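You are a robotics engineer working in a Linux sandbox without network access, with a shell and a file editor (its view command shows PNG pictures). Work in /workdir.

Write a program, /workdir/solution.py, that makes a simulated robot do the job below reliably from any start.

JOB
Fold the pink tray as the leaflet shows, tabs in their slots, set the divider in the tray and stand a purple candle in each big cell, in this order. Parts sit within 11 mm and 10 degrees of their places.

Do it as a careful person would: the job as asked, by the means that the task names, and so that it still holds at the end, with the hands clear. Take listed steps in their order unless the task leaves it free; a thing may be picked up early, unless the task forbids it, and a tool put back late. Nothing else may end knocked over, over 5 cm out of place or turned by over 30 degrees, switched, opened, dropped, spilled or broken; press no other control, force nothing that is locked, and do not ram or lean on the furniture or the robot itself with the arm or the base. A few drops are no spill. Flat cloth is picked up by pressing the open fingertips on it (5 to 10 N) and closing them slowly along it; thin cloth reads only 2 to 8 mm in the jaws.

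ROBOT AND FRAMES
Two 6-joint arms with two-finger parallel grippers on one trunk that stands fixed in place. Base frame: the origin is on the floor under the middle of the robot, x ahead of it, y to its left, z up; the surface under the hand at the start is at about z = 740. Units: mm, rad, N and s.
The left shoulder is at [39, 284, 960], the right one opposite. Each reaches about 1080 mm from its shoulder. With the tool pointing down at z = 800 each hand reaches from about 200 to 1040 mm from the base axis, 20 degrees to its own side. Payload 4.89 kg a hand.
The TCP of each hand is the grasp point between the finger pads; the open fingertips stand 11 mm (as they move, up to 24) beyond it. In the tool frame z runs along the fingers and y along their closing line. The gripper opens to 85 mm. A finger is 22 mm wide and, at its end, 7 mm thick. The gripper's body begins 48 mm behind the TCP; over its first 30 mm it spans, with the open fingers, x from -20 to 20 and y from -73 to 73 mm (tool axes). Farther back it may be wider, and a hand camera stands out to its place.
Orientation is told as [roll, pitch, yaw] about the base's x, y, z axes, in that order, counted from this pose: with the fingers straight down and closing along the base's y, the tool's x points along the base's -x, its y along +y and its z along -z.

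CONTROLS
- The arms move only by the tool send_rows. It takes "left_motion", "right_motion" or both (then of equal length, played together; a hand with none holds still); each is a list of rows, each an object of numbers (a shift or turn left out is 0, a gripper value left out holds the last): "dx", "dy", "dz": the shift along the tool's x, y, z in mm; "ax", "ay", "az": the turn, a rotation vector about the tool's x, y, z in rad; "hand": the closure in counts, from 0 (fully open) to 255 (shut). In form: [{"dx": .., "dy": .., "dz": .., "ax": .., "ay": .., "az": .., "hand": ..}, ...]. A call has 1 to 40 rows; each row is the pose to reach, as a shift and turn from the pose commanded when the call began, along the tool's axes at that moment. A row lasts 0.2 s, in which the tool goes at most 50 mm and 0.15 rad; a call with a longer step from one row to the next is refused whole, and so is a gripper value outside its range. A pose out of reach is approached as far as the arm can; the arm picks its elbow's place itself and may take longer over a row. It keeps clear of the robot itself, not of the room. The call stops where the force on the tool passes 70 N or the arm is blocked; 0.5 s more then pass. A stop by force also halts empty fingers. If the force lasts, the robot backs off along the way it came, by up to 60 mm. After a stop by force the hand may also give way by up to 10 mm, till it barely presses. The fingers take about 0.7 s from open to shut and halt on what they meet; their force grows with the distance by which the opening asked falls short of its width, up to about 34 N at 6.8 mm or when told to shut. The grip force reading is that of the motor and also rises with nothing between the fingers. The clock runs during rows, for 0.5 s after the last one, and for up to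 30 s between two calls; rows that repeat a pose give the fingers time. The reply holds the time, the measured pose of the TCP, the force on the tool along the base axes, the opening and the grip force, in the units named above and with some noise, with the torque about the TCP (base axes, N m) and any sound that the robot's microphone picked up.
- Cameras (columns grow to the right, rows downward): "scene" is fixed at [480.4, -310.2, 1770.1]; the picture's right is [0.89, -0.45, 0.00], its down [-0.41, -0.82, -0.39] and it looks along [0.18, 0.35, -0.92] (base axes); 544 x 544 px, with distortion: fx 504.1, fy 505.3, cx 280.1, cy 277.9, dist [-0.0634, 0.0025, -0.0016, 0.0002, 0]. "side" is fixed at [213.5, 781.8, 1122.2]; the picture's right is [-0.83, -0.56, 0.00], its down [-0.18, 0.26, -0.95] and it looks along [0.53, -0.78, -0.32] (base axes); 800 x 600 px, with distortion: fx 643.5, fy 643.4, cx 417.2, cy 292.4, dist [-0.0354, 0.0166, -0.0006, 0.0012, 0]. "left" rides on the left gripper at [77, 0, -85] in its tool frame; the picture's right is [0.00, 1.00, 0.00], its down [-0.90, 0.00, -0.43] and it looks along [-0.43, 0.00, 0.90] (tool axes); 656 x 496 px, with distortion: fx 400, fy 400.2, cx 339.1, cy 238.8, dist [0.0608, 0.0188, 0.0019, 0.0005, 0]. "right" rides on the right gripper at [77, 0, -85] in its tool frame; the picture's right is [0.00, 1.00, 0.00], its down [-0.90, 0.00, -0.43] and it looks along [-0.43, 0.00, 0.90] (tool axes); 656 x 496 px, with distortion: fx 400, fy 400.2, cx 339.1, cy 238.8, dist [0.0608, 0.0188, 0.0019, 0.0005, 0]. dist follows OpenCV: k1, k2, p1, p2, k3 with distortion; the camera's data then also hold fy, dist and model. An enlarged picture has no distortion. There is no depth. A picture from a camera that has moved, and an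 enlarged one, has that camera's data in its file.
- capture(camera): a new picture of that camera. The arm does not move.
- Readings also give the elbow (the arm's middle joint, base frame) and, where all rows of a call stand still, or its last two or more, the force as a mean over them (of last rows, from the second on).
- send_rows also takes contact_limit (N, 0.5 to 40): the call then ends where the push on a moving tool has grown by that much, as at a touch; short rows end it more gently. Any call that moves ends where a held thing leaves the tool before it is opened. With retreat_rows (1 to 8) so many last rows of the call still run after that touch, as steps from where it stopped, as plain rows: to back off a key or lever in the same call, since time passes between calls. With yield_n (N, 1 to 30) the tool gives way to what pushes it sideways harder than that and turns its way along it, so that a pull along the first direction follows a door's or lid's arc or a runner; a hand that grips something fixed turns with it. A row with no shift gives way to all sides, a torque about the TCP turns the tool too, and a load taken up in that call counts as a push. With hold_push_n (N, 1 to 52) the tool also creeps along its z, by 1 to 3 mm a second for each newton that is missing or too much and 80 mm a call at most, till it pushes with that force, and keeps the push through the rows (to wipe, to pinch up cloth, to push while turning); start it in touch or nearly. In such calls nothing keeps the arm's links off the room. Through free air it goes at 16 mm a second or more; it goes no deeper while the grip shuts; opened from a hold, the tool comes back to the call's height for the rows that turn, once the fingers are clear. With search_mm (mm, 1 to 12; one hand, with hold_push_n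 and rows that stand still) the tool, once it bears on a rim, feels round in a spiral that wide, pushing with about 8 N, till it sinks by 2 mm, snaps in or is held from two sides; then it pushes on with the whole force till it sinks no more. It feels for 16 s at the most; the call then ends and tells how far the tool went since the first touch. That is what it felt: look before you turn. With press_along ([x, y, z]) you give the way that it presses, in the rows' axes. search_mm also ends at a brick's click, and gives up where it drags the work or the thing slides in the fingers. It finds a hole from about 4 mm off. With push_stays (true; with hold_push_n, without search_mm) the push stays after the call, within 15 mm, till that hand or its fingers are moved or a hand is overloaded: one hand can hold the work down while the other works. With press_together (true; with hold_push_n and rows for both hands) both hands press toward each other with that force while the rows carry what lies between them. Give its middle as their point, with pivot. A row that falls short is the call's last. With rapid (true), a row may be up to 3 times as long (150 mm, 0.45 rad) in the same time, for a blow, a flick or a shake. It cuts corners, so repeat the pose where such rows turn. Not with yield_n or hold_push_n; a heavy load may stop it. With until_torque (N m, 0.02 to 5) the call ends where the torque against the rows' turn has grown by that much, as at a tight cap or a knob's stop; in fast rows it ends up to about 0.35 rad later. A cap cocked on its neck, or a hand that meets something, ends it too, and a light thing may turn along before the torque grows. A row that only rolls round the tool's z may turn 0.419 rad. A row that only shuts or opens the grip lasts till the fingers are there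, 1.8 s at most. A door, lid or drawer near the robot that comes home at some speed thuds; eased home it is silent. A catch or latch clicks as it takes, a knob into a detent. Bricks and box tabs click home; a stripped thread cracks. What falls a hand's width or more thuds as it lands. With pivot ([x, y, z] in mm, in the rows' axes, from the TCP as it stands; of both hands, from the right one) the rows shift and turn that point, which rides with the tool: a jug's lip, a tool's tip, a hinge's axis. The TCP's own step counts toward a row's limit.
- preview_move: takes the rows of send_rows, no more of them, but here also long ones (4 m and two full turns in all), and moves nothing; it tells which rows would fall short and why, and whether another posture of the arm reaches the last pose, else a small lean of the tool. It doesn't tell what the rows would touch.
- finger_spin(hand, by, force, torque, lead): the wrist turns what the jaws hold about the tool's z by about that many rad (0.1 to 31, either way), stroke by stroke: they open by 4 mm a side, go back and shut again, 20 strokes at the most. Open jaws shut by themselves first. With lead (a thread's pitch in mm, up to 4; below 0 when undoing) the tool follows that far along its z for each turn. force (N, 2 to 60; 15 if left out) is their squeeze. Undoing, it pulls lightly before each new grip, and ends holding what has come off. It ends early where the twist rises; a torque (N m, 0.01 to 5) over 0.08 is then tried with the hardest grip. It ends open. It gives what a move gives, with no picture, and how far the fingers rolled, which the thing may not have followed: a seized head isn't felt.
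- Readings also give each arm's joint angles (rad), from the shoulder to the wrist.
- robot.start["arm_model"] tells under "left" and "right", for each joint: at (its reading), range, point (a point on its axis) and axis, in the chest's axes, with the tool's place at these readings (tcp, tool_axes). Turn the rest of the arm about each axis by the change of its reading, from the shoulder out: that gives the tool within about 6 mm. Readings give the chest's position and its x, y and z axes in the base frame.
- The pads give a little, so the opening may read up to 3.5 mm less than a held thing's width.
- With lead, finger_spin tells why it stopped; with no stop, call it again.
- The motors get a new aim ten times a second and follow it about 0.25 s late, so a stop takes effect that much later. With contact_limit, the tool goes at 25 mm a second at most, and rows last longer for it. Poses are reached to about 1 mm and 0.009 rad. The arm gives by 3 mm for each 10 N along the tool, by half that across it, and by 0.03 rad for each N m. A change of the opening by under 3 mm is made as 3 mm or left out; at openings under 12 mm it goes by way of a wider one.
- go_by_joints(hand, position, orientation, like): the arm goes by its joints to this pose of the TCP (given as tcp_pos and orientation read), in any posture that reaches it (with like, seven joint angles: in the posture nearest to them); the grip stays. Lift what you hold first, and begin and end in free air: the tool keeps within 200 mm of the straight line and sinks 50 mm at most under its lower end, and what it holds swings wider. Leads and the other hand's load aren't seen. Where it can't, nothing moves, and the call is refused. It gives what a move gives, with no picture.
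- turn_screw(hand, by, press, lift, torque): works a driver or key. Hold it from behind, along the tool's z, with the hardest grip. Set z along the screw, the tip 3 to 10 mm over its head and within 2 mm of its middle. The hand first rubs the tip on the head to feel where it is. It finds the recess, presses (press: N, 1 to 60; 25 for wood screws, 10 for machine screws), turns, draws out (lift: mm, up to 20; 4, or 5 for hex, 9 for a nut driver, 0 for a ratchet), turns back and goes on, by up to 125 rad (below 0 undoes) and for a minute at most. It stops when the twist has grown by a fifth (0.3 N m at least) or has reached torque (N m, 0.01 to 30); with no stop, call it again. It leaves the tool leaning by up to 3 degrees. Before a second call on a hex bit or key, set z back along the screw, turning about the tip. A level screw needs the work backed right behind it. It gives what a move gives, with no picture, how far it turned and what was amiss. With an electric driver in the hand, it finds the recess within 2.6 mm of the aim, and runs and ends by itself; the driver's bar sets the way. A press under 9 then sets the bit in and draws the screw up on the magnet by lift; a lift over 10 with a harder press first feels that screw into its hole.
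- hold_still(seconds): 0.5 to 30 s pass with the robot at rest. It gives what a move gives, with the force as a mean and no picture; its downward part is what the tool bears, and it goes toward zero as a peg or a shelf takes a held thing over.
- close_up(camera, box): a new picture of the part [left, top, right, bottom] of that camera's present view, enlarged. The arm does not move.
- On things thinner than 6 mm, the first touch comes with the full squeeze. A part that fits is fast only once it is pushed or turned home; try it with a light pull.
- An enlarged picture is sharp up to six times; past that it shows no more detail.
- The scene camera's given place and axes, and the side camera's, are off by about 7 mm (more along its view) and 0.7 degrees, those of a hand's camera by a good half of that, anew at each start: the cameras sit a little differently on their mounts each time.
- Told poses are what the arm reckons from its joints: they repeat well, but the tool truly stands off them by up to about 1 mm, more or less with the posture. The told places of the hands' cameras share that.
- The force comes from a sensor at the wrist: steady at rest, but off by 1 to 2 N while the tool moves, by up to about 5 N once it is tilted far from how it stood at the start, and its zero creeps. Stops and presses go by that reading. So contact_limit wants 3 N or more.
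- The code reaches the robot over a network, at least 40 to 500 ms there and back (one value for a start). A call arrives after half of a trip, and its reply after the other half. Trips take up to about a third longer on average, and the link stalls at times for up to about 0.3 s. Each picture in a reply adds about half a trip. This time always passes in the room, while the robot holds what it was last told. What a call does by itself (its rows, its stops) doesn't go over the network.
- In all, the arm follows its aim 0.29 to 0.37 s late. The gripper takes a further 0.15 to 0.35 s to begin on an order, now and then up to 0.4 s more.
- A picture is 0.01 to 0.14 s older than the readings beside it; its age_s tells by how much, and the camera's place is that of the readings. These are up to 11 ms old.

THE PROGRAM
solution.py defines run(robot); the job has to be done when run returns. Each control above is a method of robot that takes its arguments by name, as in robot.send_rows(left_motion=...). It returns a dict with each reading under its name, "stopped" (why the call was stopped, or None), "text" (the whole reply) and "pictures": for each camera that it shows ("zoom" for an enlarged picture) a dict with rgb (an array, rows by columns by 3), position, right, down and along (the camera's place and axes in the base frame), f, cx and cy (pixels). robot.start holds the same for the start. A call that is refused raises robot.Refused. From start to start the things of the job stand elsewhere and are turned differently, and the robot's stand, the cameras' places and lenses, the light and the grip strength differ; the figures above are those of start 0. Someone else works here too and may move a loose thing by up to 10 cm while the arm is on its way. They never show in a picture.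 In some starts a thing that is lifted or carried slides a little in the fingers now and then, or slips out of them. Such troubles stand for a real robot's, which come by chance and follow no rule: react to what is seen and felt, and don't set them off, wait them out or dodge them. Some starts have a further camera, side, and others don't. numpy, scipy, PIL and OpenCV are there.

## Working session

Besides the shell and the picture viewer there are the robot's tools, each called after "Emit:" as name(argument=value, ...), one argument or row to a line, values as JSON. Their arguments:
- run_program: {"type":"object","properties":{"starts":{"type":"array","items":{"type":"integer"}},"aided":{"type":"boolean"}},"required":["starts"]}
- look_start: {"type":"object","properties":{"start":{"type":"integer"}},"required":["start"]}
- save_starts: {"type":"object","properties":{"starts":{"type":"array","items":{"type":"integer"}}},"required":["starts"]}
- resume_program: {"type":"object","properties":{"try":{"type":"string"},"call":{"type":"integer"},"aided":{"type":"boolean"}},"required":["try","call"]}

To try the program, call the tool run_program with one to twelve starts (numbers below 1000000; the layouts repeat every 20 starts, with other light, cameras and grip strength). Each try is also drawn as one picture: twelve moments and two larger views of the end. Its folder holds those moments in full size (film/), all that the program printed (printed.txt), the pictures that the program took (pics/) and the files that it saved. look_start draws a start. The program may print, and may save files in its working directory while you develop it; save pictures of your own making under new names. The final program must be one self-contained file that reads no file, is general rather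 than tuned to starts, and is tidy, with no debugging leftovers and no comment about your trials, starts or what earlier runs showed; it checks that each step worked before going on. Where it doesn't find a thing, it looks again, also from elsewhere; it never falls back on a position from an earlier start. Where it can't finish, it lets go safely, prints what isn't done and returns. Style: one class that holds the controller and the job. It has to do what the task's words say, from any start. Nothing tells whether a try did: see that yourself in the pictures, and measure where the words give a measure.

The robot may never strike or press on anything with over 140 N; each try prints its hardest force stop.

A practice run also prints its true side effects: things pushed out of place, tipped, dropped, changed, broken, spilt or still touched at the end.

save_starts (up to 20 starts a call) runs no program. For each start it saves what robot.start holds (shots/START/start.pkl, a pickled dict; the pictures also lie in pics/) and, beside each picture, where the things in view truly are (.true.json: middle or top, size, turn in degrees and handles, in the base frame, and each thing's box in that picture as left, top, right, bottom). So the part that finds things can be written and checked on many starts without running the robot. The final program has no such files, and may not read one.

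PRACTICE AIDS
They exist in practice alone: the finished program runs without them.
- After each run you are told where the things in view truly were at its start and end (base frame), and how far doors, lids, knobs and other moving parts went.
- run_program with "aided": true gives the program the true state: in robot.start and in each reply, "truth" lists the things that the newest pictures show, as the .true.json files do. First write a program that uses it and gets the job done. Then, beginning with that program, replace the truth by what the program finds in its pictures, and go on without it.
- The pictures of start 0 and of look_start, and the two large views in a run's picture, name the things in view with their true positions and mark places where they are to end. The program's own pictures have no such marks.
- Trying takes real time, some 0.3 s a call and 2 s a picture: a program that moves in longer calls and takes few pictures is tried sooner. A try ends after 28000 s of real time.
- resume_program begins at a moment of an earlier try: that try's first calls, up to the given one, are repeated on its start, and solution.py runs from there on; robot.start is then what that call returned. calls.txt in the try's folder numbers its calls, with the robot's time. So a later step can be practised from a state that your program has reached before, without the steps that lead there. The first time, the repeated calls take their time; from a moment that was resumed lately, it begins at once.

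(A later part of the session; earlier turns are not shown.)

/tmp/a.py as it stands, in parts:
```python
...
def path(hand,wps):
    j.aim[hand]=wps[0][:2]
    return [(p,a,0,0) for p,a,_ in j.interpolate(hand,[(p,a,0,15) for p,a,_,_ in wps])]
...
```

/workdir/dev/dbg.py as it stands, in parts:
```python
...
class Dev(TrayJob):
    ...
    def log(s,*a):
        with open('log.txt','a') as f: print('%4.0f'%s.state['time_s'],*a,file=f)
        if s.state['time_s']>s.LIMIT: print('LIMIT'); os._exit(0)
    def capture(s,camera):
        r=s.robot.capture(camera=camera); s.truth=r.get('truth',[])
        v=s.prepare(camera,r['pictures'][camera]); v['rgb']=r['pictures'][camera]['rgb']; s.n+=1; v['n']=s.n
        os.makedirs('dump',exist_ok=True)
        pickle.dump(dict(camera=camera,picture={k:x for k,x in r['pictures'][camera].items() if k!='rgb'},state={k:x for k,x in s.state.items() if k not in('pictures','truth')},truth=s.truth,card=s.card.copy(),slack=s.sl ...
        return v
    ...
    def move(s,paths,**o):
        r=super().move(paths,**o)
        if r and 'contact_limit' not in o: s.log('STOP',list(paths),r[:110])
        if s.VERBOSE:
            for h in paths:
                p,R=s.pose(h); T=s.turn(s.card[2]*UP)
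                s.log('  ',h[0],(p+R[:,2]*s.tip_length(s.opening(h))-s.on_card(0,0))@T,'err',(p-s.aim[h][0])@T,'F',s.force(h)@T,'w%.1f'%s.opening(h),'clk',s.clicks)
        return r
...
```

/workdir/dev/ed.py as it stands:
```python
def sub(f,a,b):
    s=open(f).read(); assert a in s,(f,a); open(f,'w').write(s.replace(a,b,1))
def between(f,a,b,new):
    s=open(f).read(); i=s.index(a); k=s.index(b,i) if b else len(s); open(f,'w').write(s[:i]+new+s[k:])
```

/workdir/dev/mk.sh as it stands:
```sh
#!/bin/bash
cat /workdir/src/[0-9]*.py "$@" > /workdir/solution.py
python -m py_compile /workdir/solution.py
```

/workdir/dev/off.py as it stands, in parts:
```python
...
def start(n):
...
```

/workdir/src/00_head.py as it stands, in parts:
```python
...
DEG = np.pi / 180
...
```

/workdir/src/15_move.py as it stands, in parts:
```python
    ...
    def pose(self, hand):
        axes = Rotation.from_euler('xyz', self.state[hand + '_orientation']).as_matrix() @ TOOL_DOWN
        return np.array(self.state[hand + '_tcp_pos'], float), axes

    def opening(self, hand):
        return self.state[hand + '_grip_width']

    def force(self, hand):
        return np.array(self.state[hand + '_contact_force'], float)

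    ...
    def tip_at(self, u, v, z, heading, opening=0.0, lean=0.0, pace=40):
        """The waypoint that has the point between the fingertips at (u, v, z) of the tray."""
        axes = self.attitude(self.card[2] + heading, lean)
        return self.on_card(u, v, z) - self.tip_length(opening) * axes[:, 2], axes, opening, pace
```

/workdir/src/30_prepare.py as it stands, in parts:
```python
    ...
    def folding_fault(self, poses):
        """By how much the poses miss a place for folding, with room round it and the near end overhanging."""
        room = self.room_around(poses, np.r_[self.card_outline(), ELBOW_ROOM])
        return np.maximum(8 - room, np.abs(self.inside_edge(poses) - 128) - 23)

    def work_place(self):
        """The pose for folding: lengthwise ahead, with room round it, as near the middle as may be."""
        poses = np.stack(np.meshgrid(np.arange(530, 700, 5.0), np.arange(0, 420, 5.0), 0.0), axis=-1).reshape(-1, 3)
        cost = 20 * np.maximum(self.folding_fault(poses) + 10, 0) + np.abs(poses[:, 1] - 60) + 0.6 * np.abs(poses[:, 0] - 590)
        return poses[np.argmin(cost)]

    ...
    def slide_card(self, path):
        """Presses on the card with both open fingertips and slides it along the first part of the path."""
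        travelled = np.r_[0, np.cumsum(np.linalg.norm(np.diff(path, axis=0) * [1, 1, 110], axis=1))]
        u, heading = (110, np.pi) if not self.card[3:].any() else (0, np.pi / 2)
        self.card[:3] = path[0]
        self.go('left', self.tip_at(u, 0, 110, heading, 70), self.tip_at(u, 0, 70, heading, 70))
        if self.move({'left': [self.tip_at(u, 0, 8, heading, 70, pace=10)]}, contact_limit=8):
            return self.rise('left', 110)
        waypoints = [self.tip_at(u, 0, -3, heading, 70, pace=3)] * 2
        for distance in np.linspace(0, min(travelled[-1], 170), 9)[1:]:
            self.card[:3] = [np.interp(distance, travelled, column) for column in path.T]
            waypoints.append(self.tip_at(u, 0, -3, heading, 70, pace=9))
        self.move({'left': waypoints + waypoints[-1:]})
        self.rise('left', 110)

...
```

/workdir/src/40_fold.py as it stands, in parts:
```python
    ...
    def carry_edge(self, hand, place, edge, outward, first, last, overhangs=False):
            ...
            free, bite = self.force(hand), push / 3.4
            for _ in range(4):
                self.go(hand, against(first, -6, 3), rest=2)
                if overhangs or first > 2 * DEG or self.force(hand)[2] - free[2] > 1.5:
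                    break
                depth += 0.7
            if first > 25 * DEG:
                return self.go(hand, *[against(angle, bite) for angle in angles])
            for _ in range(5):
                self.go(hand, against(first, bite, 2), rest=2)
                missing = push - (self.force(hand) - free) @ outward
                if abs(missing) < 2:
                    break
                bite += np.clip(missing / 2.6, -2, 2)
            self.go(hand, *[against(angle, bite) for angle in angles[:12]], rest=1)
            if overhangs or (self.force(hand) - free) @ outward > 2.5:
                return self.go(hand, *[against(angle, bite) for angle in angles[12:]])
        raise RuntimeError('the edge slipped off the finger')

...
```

```bash
cd /workdir; python - <<'E'
import sys; sys.path.insert(0,'dev')
from ed import *
sub('src/30_prepare.py','''        for distance in np.linspace(0, min(travelled[-1], 170), 9)[1:]:
            self.card[:3] = [np.interp(distance, travelled, column) for column in path.T]
            waypoints.append(self.tip_at(u, 0, -3, heading, 70, pace=9))
''','''        # The card turns with the fingers only while it slides, so they also go to and fro along it.
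        for distance, sway in zip(np.linspace(0, min(travelled[-1], 170), 17)[1:], itertools.cycle((10, 0, -10, 0))):
            self.card[:3] = [np.interp(distance, travelled, column) for column in path.T]
            waypoints.append(self.tip_at(u + sway, 0, -3, heading, 70, pace=12))
''')
sub('src/40_fold.py','''        for _ in range(5):
            if self.folding_fault(self.card[:3]) > 15 or abs(self.card[2]) > 20 * DEG:
''','''        for leeway in (55, 30, 30, 30, 30):
            off_place = np.linalg.norm((self.card[:3] - self.work_place()) * [1, 1, 180])
            if off_place > leeway or self.folding_fault(self.card[:3]) > 15:
''')
E
tail -c 200 src/30_prepare.py; head -c 200 src/40_fold.py; tail -c 200 src/50_pack.py; head -c 100 src/90_run.py; cat runs/055_start10379/printed.txt; cat runs/055_start10379/calls.txt | sed -n 60,215p | tr '\n' ';' | sed 's/ s send_rows//g; s/ s capture/c/g'; ls runs/055_start10379/pics | grep png | tr '\n' ' '
```

```text
f.card = values[:13]
                return
            self.mount[hand] = np.zeros(6)
            self.track_card(views[-1:])
        raise RuntimeError(f'the {hand} camera could not be calibrated')
    # ------------------------------------------------------------------ folding

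    def inspect(self, joint_groups=()):
        """Brings both hands to their posts and reads the card's state from boturn(self.card[2] * UP)
        outside = np.any(np.abs(places[:, :2]) > (END_HINGE, WALL_HINGE), axis=1).sum()
        return empty(views if len(empty(views)) <= outside else self.look_into_tray())


    # ------------------------------------------------------------------ the job

    def attempt(sfold ears: stopped in row 7 (left hand): the force on the tool passed its limit at 70 N (the readings are from after the stop); the commanded pose is now the measured one
The job is done.
60 118.8;61 121.0;62 122.3;63 125.7;64 127.5;65 131.2;66 146.9 s hold_still;67 150.2;68 151.1;69 153.1;70 154.9;71 155.0c;72 155.2c;73 157.5;74 160.5;75 162.7;76 162.8c;77 164.3;78 166.1;79 168.9;80 171.1;81 174.4;82 176.2;83 179.9;84 195.6 s hold_still;85 198.8;86 200.7;87 202.5;88 204.3;89 204.4c;90 204.7c;91 207.0;92 210.0;93 212.2;94 212.3c;95 221.2;96 223.1;97 224.9;98 226.7;99 230.4;100 230.6c;101 230.8c;102 233.4;103 236.4;104 238.6;105 238.7c;106 247.7;107 250.0;108 252.0;109 255.4;110 257.3;111 259.2;112 262.9;113 263.1c;114 263.4c;115 266.4;116 269.4;117 271.6;118 271.7c;119 280.7;120 283.2;121 285.2;122 288.6;123 297.4;124 298.5;125 300.5;126 303.1;127 304.0;128 306.0;129 309.7;130 309.9c;131 310.1c;132 313.5;133 316.5;134 318.7;135 318.8c;136 322.7;137 324.5;138 326.4;139 328.6;140 329.9;141 333.3;142 335.7;143 339.6;144 346.8;145 354.0;146 358.3;147 363.4;148 368.2;149 370.4;150 372.1;151 373.2;152 375.2;153 377.1;154 378.9;155 381.2;156 383.2;157 386.4;158 388.9;159 391.1;160 392.9;161 394.7;162 394.9c;163 395.1c;164 398.4;165 401.3;166 403.5;167 403.6c;168 407.3;169 409.1;170 411.5;171 413.4;172 416.8;173 419.1;174 423.1;175 430.3;176 438.3;177 442.7;178 447.7;179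 452.1;180 453.2;181 455.1;182 457.2;183 459.8;184 462.3;185 464.5;186 466.2;187 468.0;188 468.1c;189 468.4c;190 472.8;191 476.4;192 476.5c;193 476.8c;194 478.8;195 478.9c;196 479.2c;197 486.3;198 486.4 s preview_move;199 490.8;200 490.9c;201 494.2;202 494.3c;203 497.6;204 497.8c;205 501.0 s preview_move;206 503.0;207 503.1c;208 504.6;209 507.0;210 509.1;211 510.3;212 511.9;213 515.4;214 516.6;215 516.7c;000_left.png 000_right.png 000_scene.png 000_side.png 003_left.png 004_right.png 007_left.png 008_right.png 012_left.png 023_left.png 031_left.png 039_left.png 044_left.png 047_left.png 049_left.png 052_left.png 057_right.png 059_right.png 062_right.png 064_right.png 067_left.png 068_right.png 073_left.png 091_left.png 092_right.png 096_right.png 112_left.png 113_right.png 118_right.png 125_left.png 126_right.png 131_right.png 141_left.png 142_right.png 146_left.png 160_left.png 161_right.png 166_left.png 197_left.png 198_right.png 202_right.png 226_left.png 227_right.png 230_left.png 231_right.png 233_left.png 234_right.png 239_left.png 241_left.png 243_left.png 246_left.png 254_left.png 264_left.png 266_left.png 268_left.png 271_left.png 272_right.png 275_left.png 276_right.png 280_left.png 282_left.png 284_left.png 287_left.png 294_left.png 304_left.png 305_right.png 307_left.png 308_right.png 313_left.png 315_left.png 317_left.png 320_left.png 327_left.png 337_left.png 338_right.png 340_left.png 341_right.png 345_right.png 347_right.png 349_right.png 352_right.png 360_right.png 369_left.png 370_right.png 372_left.png 373_right.png 377_right.png 379_right.png 382_right.png 385_right.png 392_right.png 401_left.png 402_right.png 404_left.png 405_right.png 
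```

View /workdir/runs/055_start10379/film.png

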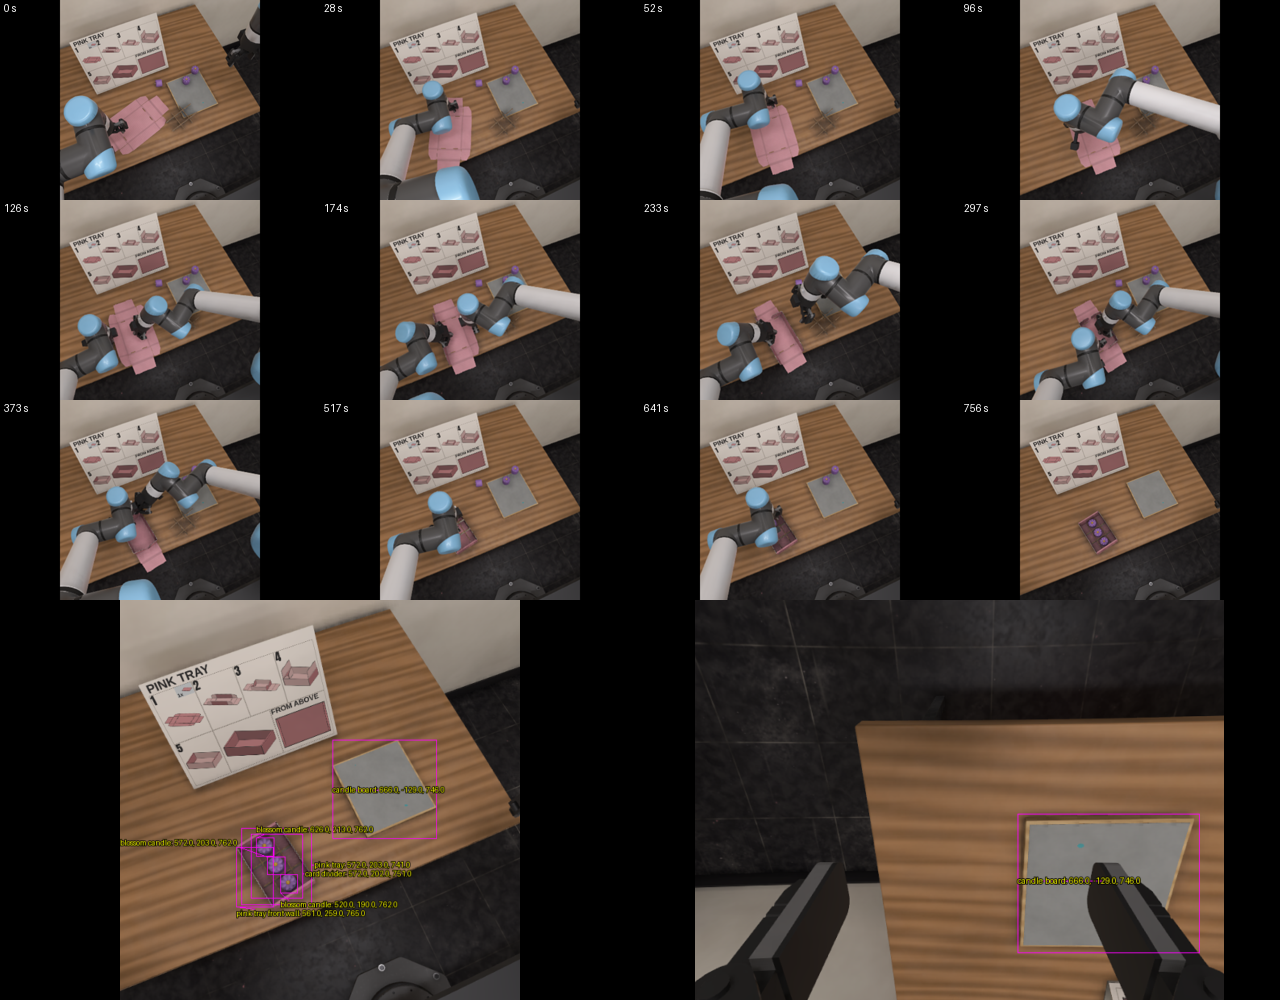

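```bash
cd /workdir; cat > /tmp/x3.py <<'E'
def run(robot):
    print(robot.start['text'][:1200])
    robot.capture(camera='side'); robot.capture(camera='right'); robot.capture(camera='left')
E
dev/mk.sh dev/dbg.py /tmp/x3.py; python - <<'E'
import cv2,numpy as np
d='/workdir/runs/055_start10379/pics/'
ims=[cv2.resize(cv2.imread(d+f),(492,372)) for f in ('091_left.png','092_right.png','096_right.png','112_left.png','113_right.png','118_right.png','125_left.png','126_right.png','131_right.png')]
cv2.imwrite('/tmp/v.png',np.vstack([np.hstack(ims[i:i+3]) for i in (0,3,6)]))
E
```

```text
(no output)
```

View /tmp/v.png

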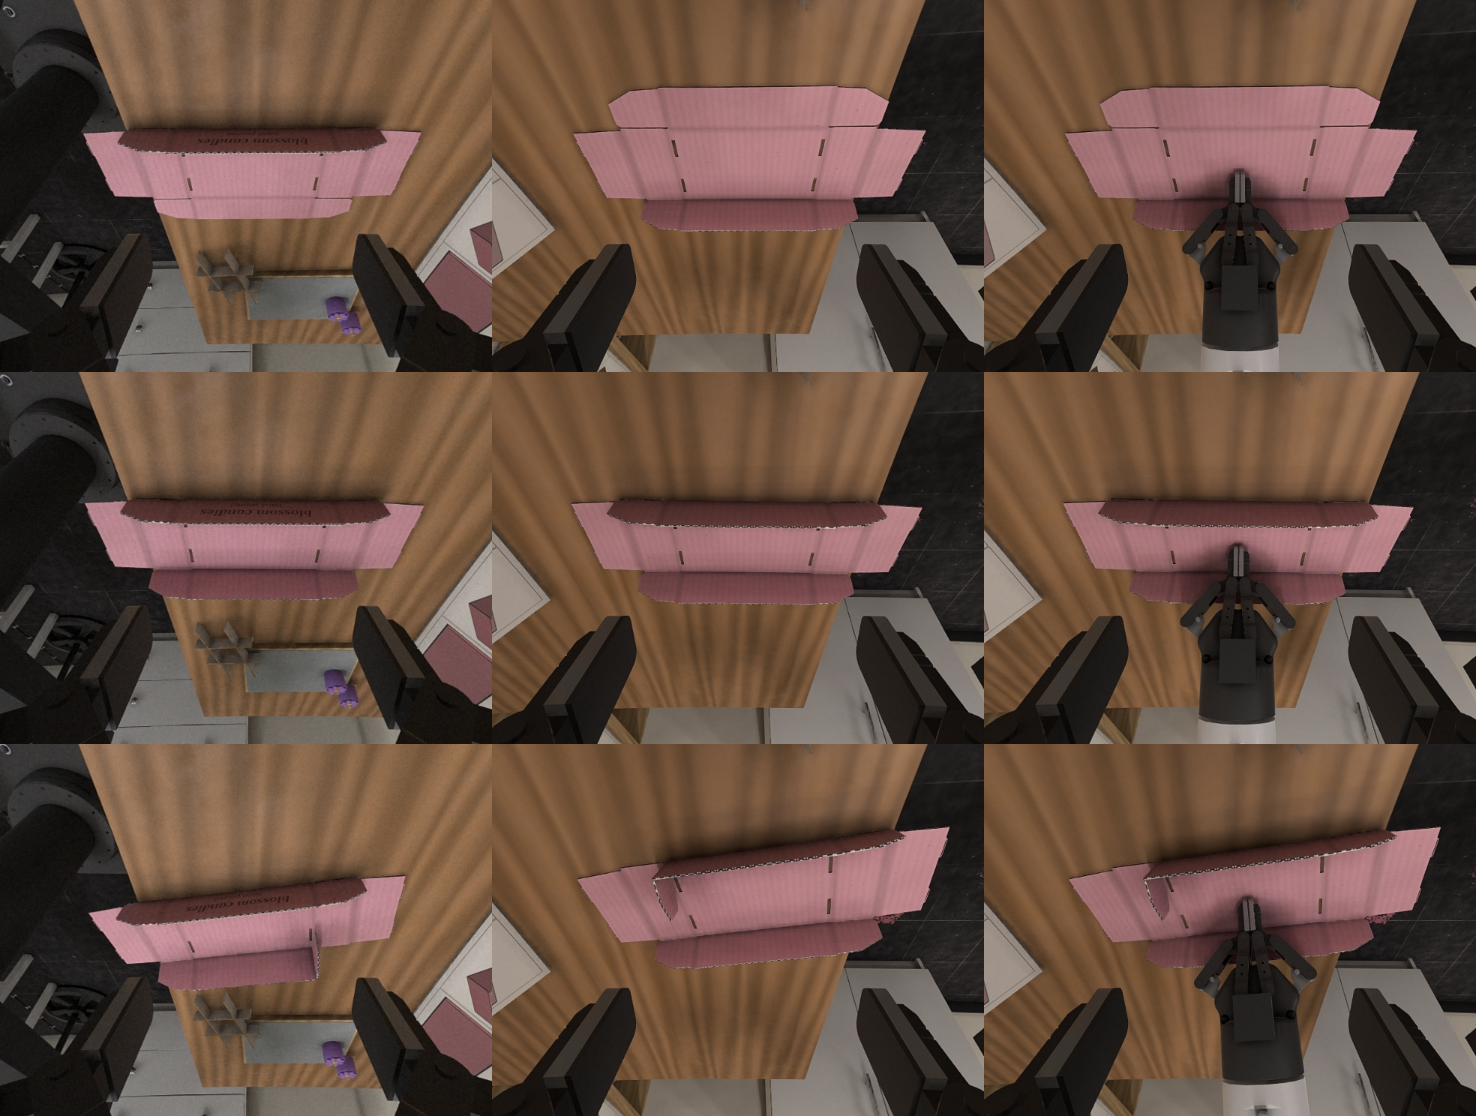

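Emit:
resume_program(
  try="055_start10379",
  call=95,
  aided=true,
)

```text
start 10379: the program ran to its end; ended at 222 s after 3 calls; force stops 0; side effects: market tray is still touched; market tray left back ear is still touched; picture: runs/059_start10379/film.png
truly, at the start (base frame, mm): pink tray middle [626.0, 205.0, 741.0], turned 107.0 degrees; card divider middle [562.0, -24.0, 759.0], turned 104.0 degrees; blossom candle middle [783.0, 14.0, 759.0], turned 170.0 degrees; blossom candle middle [736.0, -128.0, 773.0], turned -69.0 degrees; blossom candle middle [775.0, -198.0, 773.0], turned -71.0 degrees; pink tray right back ear middle [520.0, 285.0, 741.0], turned to -0.0 degrees (shut 90.0, open 0.0); pink tray right outer wall middle [594.0, 310.0, 741.0], turned to 0.0 degrees (shut 90.0, open 0.0); pink tray right wall top middle [587.0, 334.0, 741.0], turned to -0.0 degrees (shut 90.0, open 0.0); pink tray right inner wall middle [579.0, 359.0, 741.0], turned to -0.0 degrees (shut 90.0, open 0.0); pink tray back wall middle [550.0, 182.0, 741.0], turned to -0.0 degrees (shut 90.0, open 0.0); pink tray right front ear middle [669.0, 331.0, 741.0], turned to -0.0 degrees (shut 90.0, open 0.0); pink tray front wall middle [702.0, 228.0, 741.0], turned to -0.0 degrees (shut 90.0, open 0.0); pink tray left back ear middle [583.0, 79.0, 741.0], turned to 0.0 degrees (shut 90.0, open 0.0); pink tray left outer wall middle [658.0, 100.0, 741.0], turned to 0.0 degrees (shut 90.0, open 0.0); candle board middle [666.0, -129.0, 746.0], turned -89.0 degrees; pink tray left wall top middle [666.0, 75.0, 741.0], turned to -0.0 degrees (shut 90.0, open 0.0)
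truly, at the end (base frame, mm): pink tray middle [579.0, 229.0, 741.0], turned 179.0 degrees; card divider middle [532.0, -26.0, 758.0], turned 108.0 degrees; blossom candle middle [783.0, 14.0, 759.0], turned 170.0 degrees; blossom candle middle [736.0, -128.0, 773.0], turned -69.0 degrees; blossom candle middle [775.0, -198.0, 773.0], turned -71.0 degrees; pink tray left back ear middle [646.0, 186.0, 766.0], turned to 130.9 degrees (shut 90.0, open 0.0); pink tray front wall middle [580.0, 288.0, 764.0], turned to 83.2 degrees (shut 90.0, open 0.0); pink tray back wall middle [578.0, 169.0, 764.0], turned to 79.2 degrees (shut 90.0, open 0.0); pink tray left outer wall middle [688.0, 228.0, 741.0], turned to 0.0 degrees (shut 90.0, open 0.0); pink tray left wall top middle [714.0, 227.0, 741.0], turned to 0.7 degrees (shut 90.0, open 0.0); pink tray left inner wall middle [740.0, 227.0, 741.0], turned to -0.0 degrees (shut 90.0, open 0.0); pink tray right outer wall middle [469.0, 231.0, 741.0], turned to 0.0 degrees (shut 90.0, open 0.0); pink tray right front ear middle [472.0, 290.0, 763.0], turned to -0.8 degrees (shut 90.0, open 0.0); pink tray left front ear middle [687.0, 287.0, 763.0], turned to -0.8 degrees (shut 90.0, open 0.0); pink tray right back ear middle [470.0, 171.0, 763.0], turned to -0.8 degrees (shut 90.0, open 0.0); pink tray right wall top middle [444.0, 231.0, 741.0], turned to -0.0 degrees (shut 90.0, open 0.0)
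truly, parts that move: pink tray right back ear turns from 90 (shut) to 0 (open) degrees: -0 at the start, -6.7 to -0 on the way, -0.8 at the end; pink tray right outer wall turns from 90 (shut) to 0 (open) degrees: 0 at the start, 0 to 0.1 on the way, 0 at the end; pink tray right wall top turns from 90 (shut) to 0 (open) degrees: -0 at the start, -0 to -0 on the way, -0 at the end; pink tray right inner wall turns from 90 (shut) to 0 (open) degrees: -0 at the start, -0 to -0 on the way, -0 at the end; pink tray back wall turns from 90 (shut) to 0 (open) degrees: -0 at the start, -0 to 140.7 on the way, 79.2 at the end; pink tray right front ear turns from 90 (shut) to 0 (open) degrees: -0 at the start, -5 to -0 on the way, -0.8 at the end; pink tray front wall turns from 90 (shut) to 0 (open) degrees: -0 at the start, -0 to 139.8 on the way, 83.2 at the end; pink tray left back ear turns from 90 (shut) to 0 (open) degrees: 0 at the start, -6.7 to 130.9 on the way, 130.9 at the end
time_s: 221.2
left_tcp_pos: [578.4, 248.6, 767.5]
left_orientation: [0.001, -0.439, -1.585]
left_contact_force: [-6.7, -3.0, 29.7]
left_moment: [0.16, 0.05, 0.04]
left_grip_width: 0.0
left_finger_force: 23.0
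left_joint angles: [-0.127, 0.513, 0.0, 2.096, 2.545, 1.134, -1.726]
left_elbow: [268.0, 440.0, 1330.1]
right_tcp_pos: [649.6, 178.0, 778.2]
right_orientation: [0.002, -0.005, -0.007]
right_contact_force: [0.7, 0.1, 0.7]
right_moment: [-0.02, 0.0, -0.02]
right_grip_width: 40.3
right_finger_force: 0.1
right_joint angles: [0.634, 1.047, 0.0, 0.927, 1.977, 1.573, 0.639]
right_elbow: [353.0, -196.8, 1172.8]
right joints allow a turn about the tool's z of: [2.269, -3.665]
chest position: [-0.7, -0.2, 959.9]
chest axes: [[1.0, 0.0, 0.0007], [0.0, 1.0, 0.0002], [-0.0007, -0.0002, 1.0]]
```

```bash
cd /workdir; cat > /tmp/x3.py <<'E'
def run(robot):
    j=Dev(robot); j.card[:3]=578.4,230,-.4*DEG
    side,end,hand=-1,1,'right'
    def place(u, v, z=15, opening=40, pace=6):
        return j.tip_at(end * u, side * (v + opening / 2), z, np.pi, opening, pace=pace)
    def show(n):
        tr={}
        for t in robot.capture(camera='side').get('truth',[]): tr[t['name']]=t
        j.truth=list(tr.values())
        j.log(n,'L',j.force('left'),j.pose('left')[0],'R',j.force('right'),j.pose('right')[0],j.opening('right'),j.state['right_finger_force'],j.tr())
    show('start')
    for o in (40,32,24,20,17):
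        r=j.move({hand:[place(66,57-o,opening=o)]*2}); show('%d %s'%(o,r))
    r=j.move({hand:[place(66,57-17,opening=17)]*4}); show('rest %s'%r)
E
dev/mk.sh dev/dbg.py /tmp/x3.py
```

```text
(no output)
```

Emit:
resume_program(
  try="055_start10379",
  call=95,
  aided=true,
)

```text
start 10379: the program ran to its end; ended at 233 s after 13 calls; force stops 0; side effects: market tray is still touched; market tray back is still touched; market tray left back ear is still touched; picture: runs/060_start10379/film.png
truly, at the start (base frame, mm): pink tray middle [626.0, 205.0, 741.0], turned 107.0 degrees; card divider middle [562.0, -24.0, 759.0], turned 104.0 degrees; blossom candle middle [783.0, 14.0, 759.0], turned 170.0 degrees; blossom candle middle [736.0, -128.0, 773.0], turned -69.0 degrees; blossom candle middle [775.0, -198.0, 773.0], turned -71.0 degrees; pink tray right back ear middle [520.0, 285.0, 741.0], turned to -0.0 degrees (shut 90.0, open 0.0); pink tray right outer wall middle [594.0, 310.0, 741.0], turned to 0.0 degrees (shut 90.0, open 0.0); pink tray right wall top middle [587.0, 334.0, 741.0], turned to -0.0 degrees (shut 90.0, open 0.0); pink tray right inner wall middle [579.0, 359.0, 741.0], turned to -0.0 degrees (shut 90.0, open 0.0); pink tray back wall middle [550.0, 182.0, 741.0], turned to -0.0 degrees (shut 90.0, open 0.0); pink tray right front ear middle [669.0, 331.0, 741.0], turned to -0.0 degrees (shut 90.0, open 0.0); pink tray front wall middle [702.0, 228.0, 741.0], turned to -0.0 degrees (shut 90.0, open 0.0); pink tray left back ear middle [583.0, 79.0, 741.0], turned to 0.0 degrees (shut 90.0, open 0.0); pink tray left outer wall middle [658.0, 100.0, 741.0], turned to 0.0 degrees (shut 90.0, open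 0.0); candle board middle [666.0, -129.0, 746.0], turned -89.0 degrees; pink tray left wall top middle [666.0, 75.0, 741.0], turned to -0.0 degrees (shut 90.0, open 0.0)
truly, at the end (base frame, mm): pink tray middle [579.0, 230.0, 741.0], turned 179.0 degrees; card divider middle [532.0, -26.0, 758.0], turned 108.0 degrees; blossom candle middle [783.0, 14.0, 759.0], turned 170.0 degrees; blossom candle middle [736.0, -128.0, 773.0], turned -69.0 degrees; blossom candle middle [775.0, -198.0, 773.0], turned -71.0 degrees; pink tray left back ear middle [640.0, 184.0, 763.0], turned to 153.9 degrees (shut 90.0, open 0.0); pink tray front wall middle [580.0, 288.0, 764.0], turned to 83.2 degrees (shut 90.0, open 0.0); pink tray back wall middle [578.0, 174.0, 765.0], turned to 91.5 degrees (shut 90.0, open 0.0); pink tray left outer wall middle [689.0, 228.0, 741.0], turned to 0.0 degrees (shut 90.0, open 0.0); pink tray left wall top middle [714.0, 228.0, 741.0], turned to 0.7 degrees (shut 90.0, open 0.0); pink tray left inner wall middle [740.0, 227.0, 741.0], turned to -0.0 degrees (shut 90.0, open 0.0); pink tray right outer wall middle [470.0, 231.0, 741.0], turned to 0.0 degrees (shut 90.0, open 0.0); pink tray right front ear middle [472.0, 290.0, 763.0], turned to -0.8 degrees (shut 90.0, open 0.0); pink tray left front ear middle [688.0, 287.0, 763.0], turned to -0.8 degrees (shut 90.0, open 0.0); pink tray right back ear middle [471.0, 175.0, 763.0], turned to -0.8 degrees (shut 90.0, open 0.0); pink tray right wall top middle [444.0, 232.0, 741.0], turned to -0.0 degrees (shut 90.0, open 0.0)
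truly, parts that move: pink tray right back ear turns from 90 (shut) to 0 (open) degrees: -0 at the start, -0.8 to -0 on the way, -0.8 at the end; pink tray right outer wall turns from 90 (shut) to 0 (open) degrees: 0 at the start, 0 to 0 on the way, 0 at the end; pink tray right wall top turns from 90 (shut) to 0 (open) degrees: -0 at the start, -0 to -0 on the way, -0 at the end; pink tray right inner wall turns from 90 (shut) to 0 (open) degrees: -0 at the start, -0 to -0 on the way, -0 at the end; pink tray back wall turns from 90 (shut) to 0 (open) degrees: -0 at the start, -0 to 93.2 on the way, 91.5 at the end; pink tray right front ear turns from 90 (shut) to 0 (open) degrees: -0 at the start, -0.8 to -0 on the way, -0.8 at the end; pink tray front wall turns from 90 (shut) to 0 (open) degrees: -0 at the start, -0 to 83.2 on the way, 83.2 at the end; pink tray left back ear turns from 90 (shut) to 0 (open) degrees: 0 at the start, 0 to 153.9 on the way, 153.9 at the end
```

```bash
cd /workdir; cat $(ls -d runs/060*)/log.txt; ls runs/060*/pics
```

```text
 221 start L [-6.7 -3.  29.7] [578.4 248.6 767.5] R [0.7 0.1 0.7] [649.6 178.  778.2] 40.3 0.1 @579,229,741/179 bw=79 fw=83 lbe=131 lfe=-1 lwt=1 rbe=-1 rfe=-1
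 223 40 None L [-6.5 -2.9 29.8] [578.4 248.6 767.5] R [ 0.5 -1.7 -0.9] [644.  192.1 776.9] 40.7 0.4 @579,229,741/179 bw=90 fw=83 lbe=127 lfe=-1 lwt=1 rbe=-1 rfe=-1
 225 32 None L [-6.4 -2.7 29.7] [578.5 248.6 767.5] R [ 0.8 -1.6  1.6] [644.2 188.2 777.9] 32.0 1.0 @579,229,741/179 bw=92 fw=83 lbe=134 lfe=-1 lwt=1 rbe=-1 rfe=-1
 227 24 None L [-6.3 -2.6 29.7] [578.6 248.7 767.5] R [ 1.1 -2.1 -1.6] [644.2 183.7 778.6] 22.3 1.3 @579,230,741/179 bw=93 fw=83 lbe=146 lfe=-1 lwt=1 rbe=-1 rfe=-1
 229 20 None L [-6.2 -2.8 29.4] [578.6 248.7 767.5] R [-0.9 -0.9 -0.9] [644.3 182.  779.2] 19.4 1.1 @579,230,741/179 bw=92 fw=83 lbe=150 lfe=-1 lwt=1 rbe=-1 rfe=-1
 231 17 None L [-5.9 -2.7 29.3] [578.7 248.7 767.5] R [-0.1 -0.6  0.7] [644.1 180.4 778.9] 16.9 0.4 @579,230,741/179 bw=92 fw=83 lbe=154 lfe=-1 lwt=1 rbe=-1 rfe=-1
 233 rest None L [-5.8 -2.7 29.3] [578.7 248.7 767.5] R [ 0.7 -0.4  0.5] [644.2 180.4 778.9] 16.9 0.9 @579,230,741/179 bw=92 fw=83 lbe=154 lfe=-1 lwt=1 rbe=-1 rfe=-1
122_side.json
122_side.png
124_side.json
124_side.png
127_side.json
127_side.png
129_side.json
129_side.png
131_side.json
131_side.png
133_side.json
133_side.png
135_side.json
135_side.png
```

```bash
cd /workdir; python - <<'E'
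import glob
fs=sorted(glob.glob('src/[0-9]*.py'))
for f in fs:
    s=open(f).read().strip('\n')+'\n'
    open(f,'w').write(s+('\n' if f!=fs[-1] else ''))
E
dev/mk.sh; diff dev/final_v1.py solution.py; python -m pyflakes solution.py 2>&1 | head; grep -n "Dev\|truth\|open(" solution.py; cp solution.py dev/final_v2.py
```

```text
735c735,736
<         for distance in np.linspace(0, min(travelled[-1], 170), 9)[1:]:
---
>         # The card turns with the fingers only while it slides, so they also go to and fro along it.
>         for distance, sway in zip(np.linspace(0, min(travelled[-1], 170), 17)[1:], itertools.cycle((10, 0, -10, 0))):
737c738
<             waypoints.append(self.tip_at(u, 0, -3, heading, 70, pace=9))
---
>             waypoints.append(self.tip_at(u + sway, 0, -3, heading, 70, pace=12))
773a775
> 
923c925
<                              for u, v, z, pace in ((32, 0, 12, 5), (32, 0, 62, 20), (70, 70, 110, 30))], press(110, 110, 40))
---
>                              for u, v, z, pace in ((32, 0, 12, 5), (50, 18, 62, 20), (85, 75, 110, 30))], press(110, 110, 40))
954,955c956,958
<         for _ in range(5):
<             if self.folding_fault(self.card[:3]) > 15 or abs(self.card[2]) > 20 * DEG:
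---
>         for leeway in (55, 30, 30, 30, 30):
>             off_place = np.linalg.norm((self.card[:3] - self.work_place()) * [1, 1, 180])
>             if off_place > leeway or self.folding_fault(self.card[:3]) > 15:
1250d1252
< 
python3.13: No module named pyflakes
```

Emit:
run_program(
  starts=[13005,14024,15049,16071,17094,18118,19141,20163,21186,22208,23230,24257],
)

```text
start 13005: the program ran to its end; ended at 931 s after 370 calls; force stops 0; side effects: none; picture: runs/061_start13005/film.png
truly, at the start (base frame, mm): pink tray middle [634.0, 387.0, 741.0], turned 90.0 degrees; card divider middle [614.0, -68.0, 762.0], turned -29.0 degrees; blossom candle middle [721.0, 77.0, 773.0], turned -51.0 degrees; blossom candle middle [614.0, 68.0, 773.0], turned 108.0 degrees; blossom candle middle [783.0, -146.0, 759.0], turned -173.0 degrees; candle board middle [680.0, -6.0, 746.0], turned -90.0 degrees; pink tray front wall middle [714.0, 387.0, 741.0], turned to -0.0 degrees (shut 90.0, open 0.0); pink tray right front ear middle [712.0, 495.0, 741.0], turned to -0.0 degrees (shut 90.0, open 0.0); pink tray right outer wall middle [634.0, 496.0, 741.0], turned to 0.0 degrees (shut 90.0, open 0.0); pink tray right wall top middle [633.0, 522.0, 741.0], turned to -0.0 degrees (shut 90.0, open 0.0); pink tray right inner wall middle [633.0, 548.0, 741.0], turned to -0.0 degrees (shut 90.0, open 0.0); pink tray back wall middle [554.0, 386.0, 741.0], turned to -0.0 degrees (shut 90.0, open 0.0); pink tray right back ear middle [556.0, 494.0, 741.0], turned to -0.0 degrees (shut 90.0, open 0.0); pink tray left front ear middle [713.0, 280.0, 741.0], turned to -0.0 degrees (shut 90.0, open 0.0); pink tray left outer wall middle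 [635.0, 277.0, 741.0], turned to 0.0 degrees (shut 90.0, open 0.0); pink tray left wall top middle [635.0, 252.0, 741.0], turned to -0.0 degrees (shut 90.0, open 0.0)
truly, at the end (base frame, mm): pink tray middle [565.0, 233.0, 741.0], turned -175.0 degrees; card divider middle [566.0, 233.0, 751.0], turned 5.0 degrees; blossom candle middle [566.0, 233.0, 762.0], turned -18.0 degrees; blossom candle middle [620.0, 238.0, 762.0], turned 146.0 degrees; blossom candle middle [512.0, 228.0, 762.0], turned 96.0 degrees; pink tray front wall middle [560.0, 289.0, 765.0], turned to 89.3 degrees (shut 90.0, open 0.0); pink tray right front ear middle [479.0, 257.0, 763.0], turned to 89.5 degrees (shut 90.0, open 0.0)
truly, parts that move: pink tray front wall turns from 90 (shut) to 0 (open) degrees: -0 at the start, -0 to 139.7 on the way, 89.3 at the end; pink tray right front ear turns from 90 (shut) to 0 (open) degrees: -0 at the start, -4.8 to 152.1 on the way, 89.5 at the end; pink tray right outer wall turns from 90 (shut) to 0 (open) degrees: 0 at the start, -0.2 to 90.5 on the way, 89.5 at the end; pink tray right wall top turns from 90 (shut) to 0 (open) degrees: -0 at the start, -0.4 to 103.6 on the way, 89.1 at the end; pink tray right inner wall turns from 90 (shut) to 0 (open) degrees: -0 at the start, -0.2 to 93 on the way, 91.3 at the end; pink tray back wall turns from 90 (shut) to 0 (open) degrees: -0 at the start, -0 to 139.4 on the way, 89.3 at the end; pink tray right back ear turns from 90 (shut) to 0 (open) degrees: -0 at the start, -4.2 to 151.2 on the way, 89.5 at the end; pink tray left front ear turns from 90 (shut) to 0 (open) degrees: -0 at the start, -4.8 to 157.7 on the way, 89.5 at the end
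The job is done.

start 14024: the program ran to its end; ended at 871 s after 417 calls; force stops 0; side effects: none; picture: runs/061_start14024/film.png
truly, at the start (base frame, mm): pink tray middle [633.0, 324.0, 741.0], turned 41.0 degrees; card divider middle [579.0, -103.0, 762.0], turned -40.0 degrees; blossom candle middle [708.0, 13.0, 773.0], turned -38.0 degrees; blossom candle middle [808.0, 4.0, 759.0], turned -80.0 degrees; blossom candle middle [738.0, -148.0, 759.0], turned -175.0 degrees; pink tray left outer wall middle [550.0, 252.0, 741.0], turned to 0.0 degrees (shut 90.0, open 0.0); pink tray left wall top middle [531.0, 235.0, 741.0], turned to -0.0 degrees (shut 90.0, open 0.0); pink tray left back ear middle [501.0, 312.0, 741.0], turned to 0.0 degrees (shut 90.0, open 0.0); pink tray left inner wall middle [512.0, 219.0, 741.0], turned to -0.0 degrees (shut 90.0, open 0.0); candle board middle [662.0, -20.0, 746.0], turned -85.0 degrees; pink tray left front ear middle [603.0, 194.0, 741.0], turned to -0.0 degrees (shut 90.0, open 0.0); pink tray back wall middle [581.0, 384.0, 741.0], turned to -0.0 degrees (shut 90.0, open 0.0); pink tray front wall middle [685.0, 264.0, 741.0], turned to -0.0 degrees (shut 90.0, open 0.0); pink tray right outer wall middle [716.0, 396.0, 741.0], turned to 0.0 degrees (shut 90.0, open 0.0); pink tray right back ear middle [663.0, 453.0, 741.0], turned to -0.0 degrees (shut 90.0, open 0.0); pink tray right front ear middle [765.0, 335.0, 741.0], turned to -0.0 degrees (shut 90.0, open 0.0)
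truly, at the end (base frame, mm): pink tray middle [584.0, 237.0, 741.0], turned 0.0 degrees; card divider middle [585.0, 236.0, 751.0], turned 0.0 degrees; blossom candle middle [640.0, 235.0, 762.0], turned -6.0 degrees; blossom candle middle [586.0, 236.0, 762.0], turned 169.0 degrees; blossom candle middle [532.0, 236.0, 762.0], turned 46.0 degrees; pink tray left back ear middle [501.0, 269.0, 763.0], turned to 89.5 degrees (shut 90.0, open 0.0); pink tray back wall middle [585.0, 293.0, 765.0], turned to 89.3 degrees (shut 90.0, open 0.0)
truly, parts that move: pink tray left outer wall turns from 90 (shut) to 0 (open) degrees: 0 at the start, 0 to 90.5 on the way, 89.5 at the end; pink tray left wall top turns from 90 (shut) to 0 (open) degrees: -0 at the start, -0 to 103.7 on the way, 95.4 at the end; pink tray left back ear turns from 90 (shut) to 0 (open) degrees: 0 at the start, -4.2 to 151.9 on the way, 89.5 at the end; pink tray left inner wall turns from 90 (shut) to 0 (open) degrees: -0 at the start, -0.3 to 102 on the way, 85 at the end; pink tray left front ear turns from 90 (shut) to 0 (open) degrees: -0 at the start, -2.8 to 153.4 on the way, 89.5 at the end; pink tray back wall turns from 90 (shut) to 0 (open) degrees: -0 at the start, -0 to 139.4 on the way, 89.3 at the end; pink tray front wall turns from 90 (shut) to 0 (open) degrees: -0 at the start, -0 to 138.6 on the way, 89.3 at the end; pink tray right outer wall turns from 90 (shut) to 0 (open) degrees: 0 at the start, -0.1 to 90.5 on the way, 89.4 at the end
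The job is done.

start 15049: the program ran to its end; ended at 770 s after 338 calls; force stops 0; side effects: none; picture: runs/061_start15049/film.png
truly, at the start (base frame, mm): pink tray middle [651.0, 325.0, 741.0], turned -110.0 degrees; card divider middle [585.0, -87.0, 762.0], turned 40.0 degrees; blossom candle middle [563.0, 45.0, 773.0], turned -51.0 degrees; blossom candle middle [772.0, 73.0, 766.0], turned -66.0 degrees; blossom candle middle [726.0, -13.0, 773.0], turned 100.0 degrees; pink tray left front ear middle [614.0, 453.0, 741.0], turned to -0.0 degrees (shut 90.0, open 0.0); pink tray left outer wall middle [688.0, 428.0, 741.0], turned to 0.0 degrees (shut 90.0, open 0.0); pink tray left wall top middle [697.0, 452.0, 741.0], turned to -0.0 degrees (shut 90.0, open 0.0); pink tray left inner wall middle [706.0, 476.0, 741.0], turned to -0.0 degrees (shut 90.0, open 0.0); pink tray left back ear middle [761.0, 400.0, 741.0], turned to 0.0 degrees (shut 90.0, open 0.0); pink tray front wall middle [576.0, 352.0, 741.0], turned to -0.0 degrees (shut 90.0, open 0.0); candle board middle [654.0, -20.0, 746.0], turned -84.0 degrees; pink tray back wall middle [726.0, 298.0, 741.0], turned to -0.0 degrees (shut 90.0, open 0.0); tray leaflet middle [918.0, 352.0, 873.0], turned -96.0 degrees; pink tray right front ear middle [541.0, 250.0, 741.0], turned to -0.0 degrees (shut 90.0, open 0.0); pink tray right outer wall middle [614.0, 222.0, 741.0], turned to 0.0 degrees (shut 90.0, open 0.0)
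truly, at the end (base frame, mm): pink tray middle [561.0, 227.0, 741.0], turned -178.0 degrees; card divider middle [562.0, 228.0, 751.0], turned 2.0 degrees; blossom candle middle [616.0, 229.0, 762.0], turned -12.0 degrees; blossom candle middle [562.0, 227.0, 762.0], turned 109.0 degrees; blossom candle middle [508.0, 226.0, 762.0], turned 70.0 degrees; pink tray front wall middle [559.0, 284.0, 765.0], turned to 89.3 degrees (shut 90.0, open 0.0); pink tray right front ear middle [476.0, 257.0, 763.0], turned to 89.5 degrees (shut 90.0, open 0.0); pink tray right wall top middle [477.0, 225.0, 788.0], turned to 95.2 degrees (shut 90.0, open 0.0)
truly, parts that move: pink tray left front ear turns from 90 (shut) to 0 (open) degrees: -0 at the start, -3.6 to 154 on the way, 89.5 at the end; pink tray left outer wall turns from 90 (shut) to 0 (open) degrees: 0 at the start, -0.1 to 90.4 on the way, 89.4 at the end; pink tray left wall top turns from 90 (shut) to 0 (open) degrees: -0 at the start, -0 to 89.5 on the way, 87.8 at the end; pink tray left inner wall turns from 90 (shut) to 0 (open) degrees: -0 at the start, -0 to 129.6 on the way, 91.3 at the end; pink tray left back ear turns from 90 (shut) to 0 (open) degrees: 0 at the start, -2.6 to 153.1 on the way, 89.5 at the end; pink tray front wall turns from 90 (shut) to 0 (open) degrees: -0 at the start, -0 to 139.1 on the way, 89.3 at the end; pink tray back wall turns from 90 (shut) to 0 (open) degrees: -0 at the start, -0 to 138.5 on the way, 89.3 at the end; pink tray right front ear turns from 90 (shut) to 0 (open) degrees: -0 at the start, -3.6 to 155 on the way, 89.5 at the end
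The job is done.

start 16071: the program ran to its end; ended at 655 s after 315 calls; force stops 0; side effects: none; picture: runs/061_start16071/film.png
truly, at the start (base frame, mm): pink tray middle [697.0, 249.0, 741.0], turned -143.0 degrees; card divider middle [601.0, 10.0, 762.0], turned 83.0 degrees; blossom candle middle [762.0, 28.0, 773.0], turned -86.0 degrees; blossom candle middle [751.0, -57.0, 773.0], turned -131.0 degrees; blossom candle middle [789.0, -142.0, 773.0], turned 105.0 degrees; candle board middle [697.0, -49.0, 746.0], turned -86.0 degrees; pink tray right front ear middle [564.0, 247.0, 741.0], turned to -0.0 degrees (shut 90.0, open 0.0); pink tray right outer wall middle [609.0, 183.0, 741.0], turned to 0.0 degrees (shut 90.0, open 0.0); pink tray right wall top middle [589.0, 168.0, 741.0], turned to -0.0 degrees (shut 90.0, open 0.0); pink tray right inner wall middle [568.0, 153.0, 741.0], turned to -0.0 degrees (shut 90.0, open 0.0); pink tray front wall middle [649.0, 313.0, 741.0], turned to -0.0 degrees (shut 90.0, open 0.0); pink tray right back ear middle [658.0, 122.0, 741.0], turned to -0.0 degrees (shut 90.0, open 0.0); pink tray back wall middle [745.0, 185.0, 741.0], turned to -0.0 degrees (shut 90.0, open 0.0); pink tray left front ear middle [737.0, 376.0, 741.0], turned to -0.0 degrees (shut 90.0, open 0.0); pink tray left outer wall middle [785.0, 314.0, 741.0], turned to 0.0 degrees (shut 90.0, open 0.0); pink tray left wall top middle [805.0, 330.0, 741.0], turned to -0.0 degrees (shut 90.0, open 0.0)
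truly, at the end (base frame, mm): pink tray middle [614.0, 246.0, 741.0], turned -173.0 degrees; card divider middle [613.0, 247.0, 751.0], turned 7.0 degrees; blossom candle middle [668.0, 253.0, 762.0], turned -50.0 degrees; blossom candle middle [614.0, 247.0, 762.0], turned -89.0 degrees; blossom candle middle [561.0, 240.0, 762.0], turned 91.0 degrees; pink tray front wall middle [607.0, 302.0, 765.0], turned to 89.3 degrees (shut 90.0, open 0.0)
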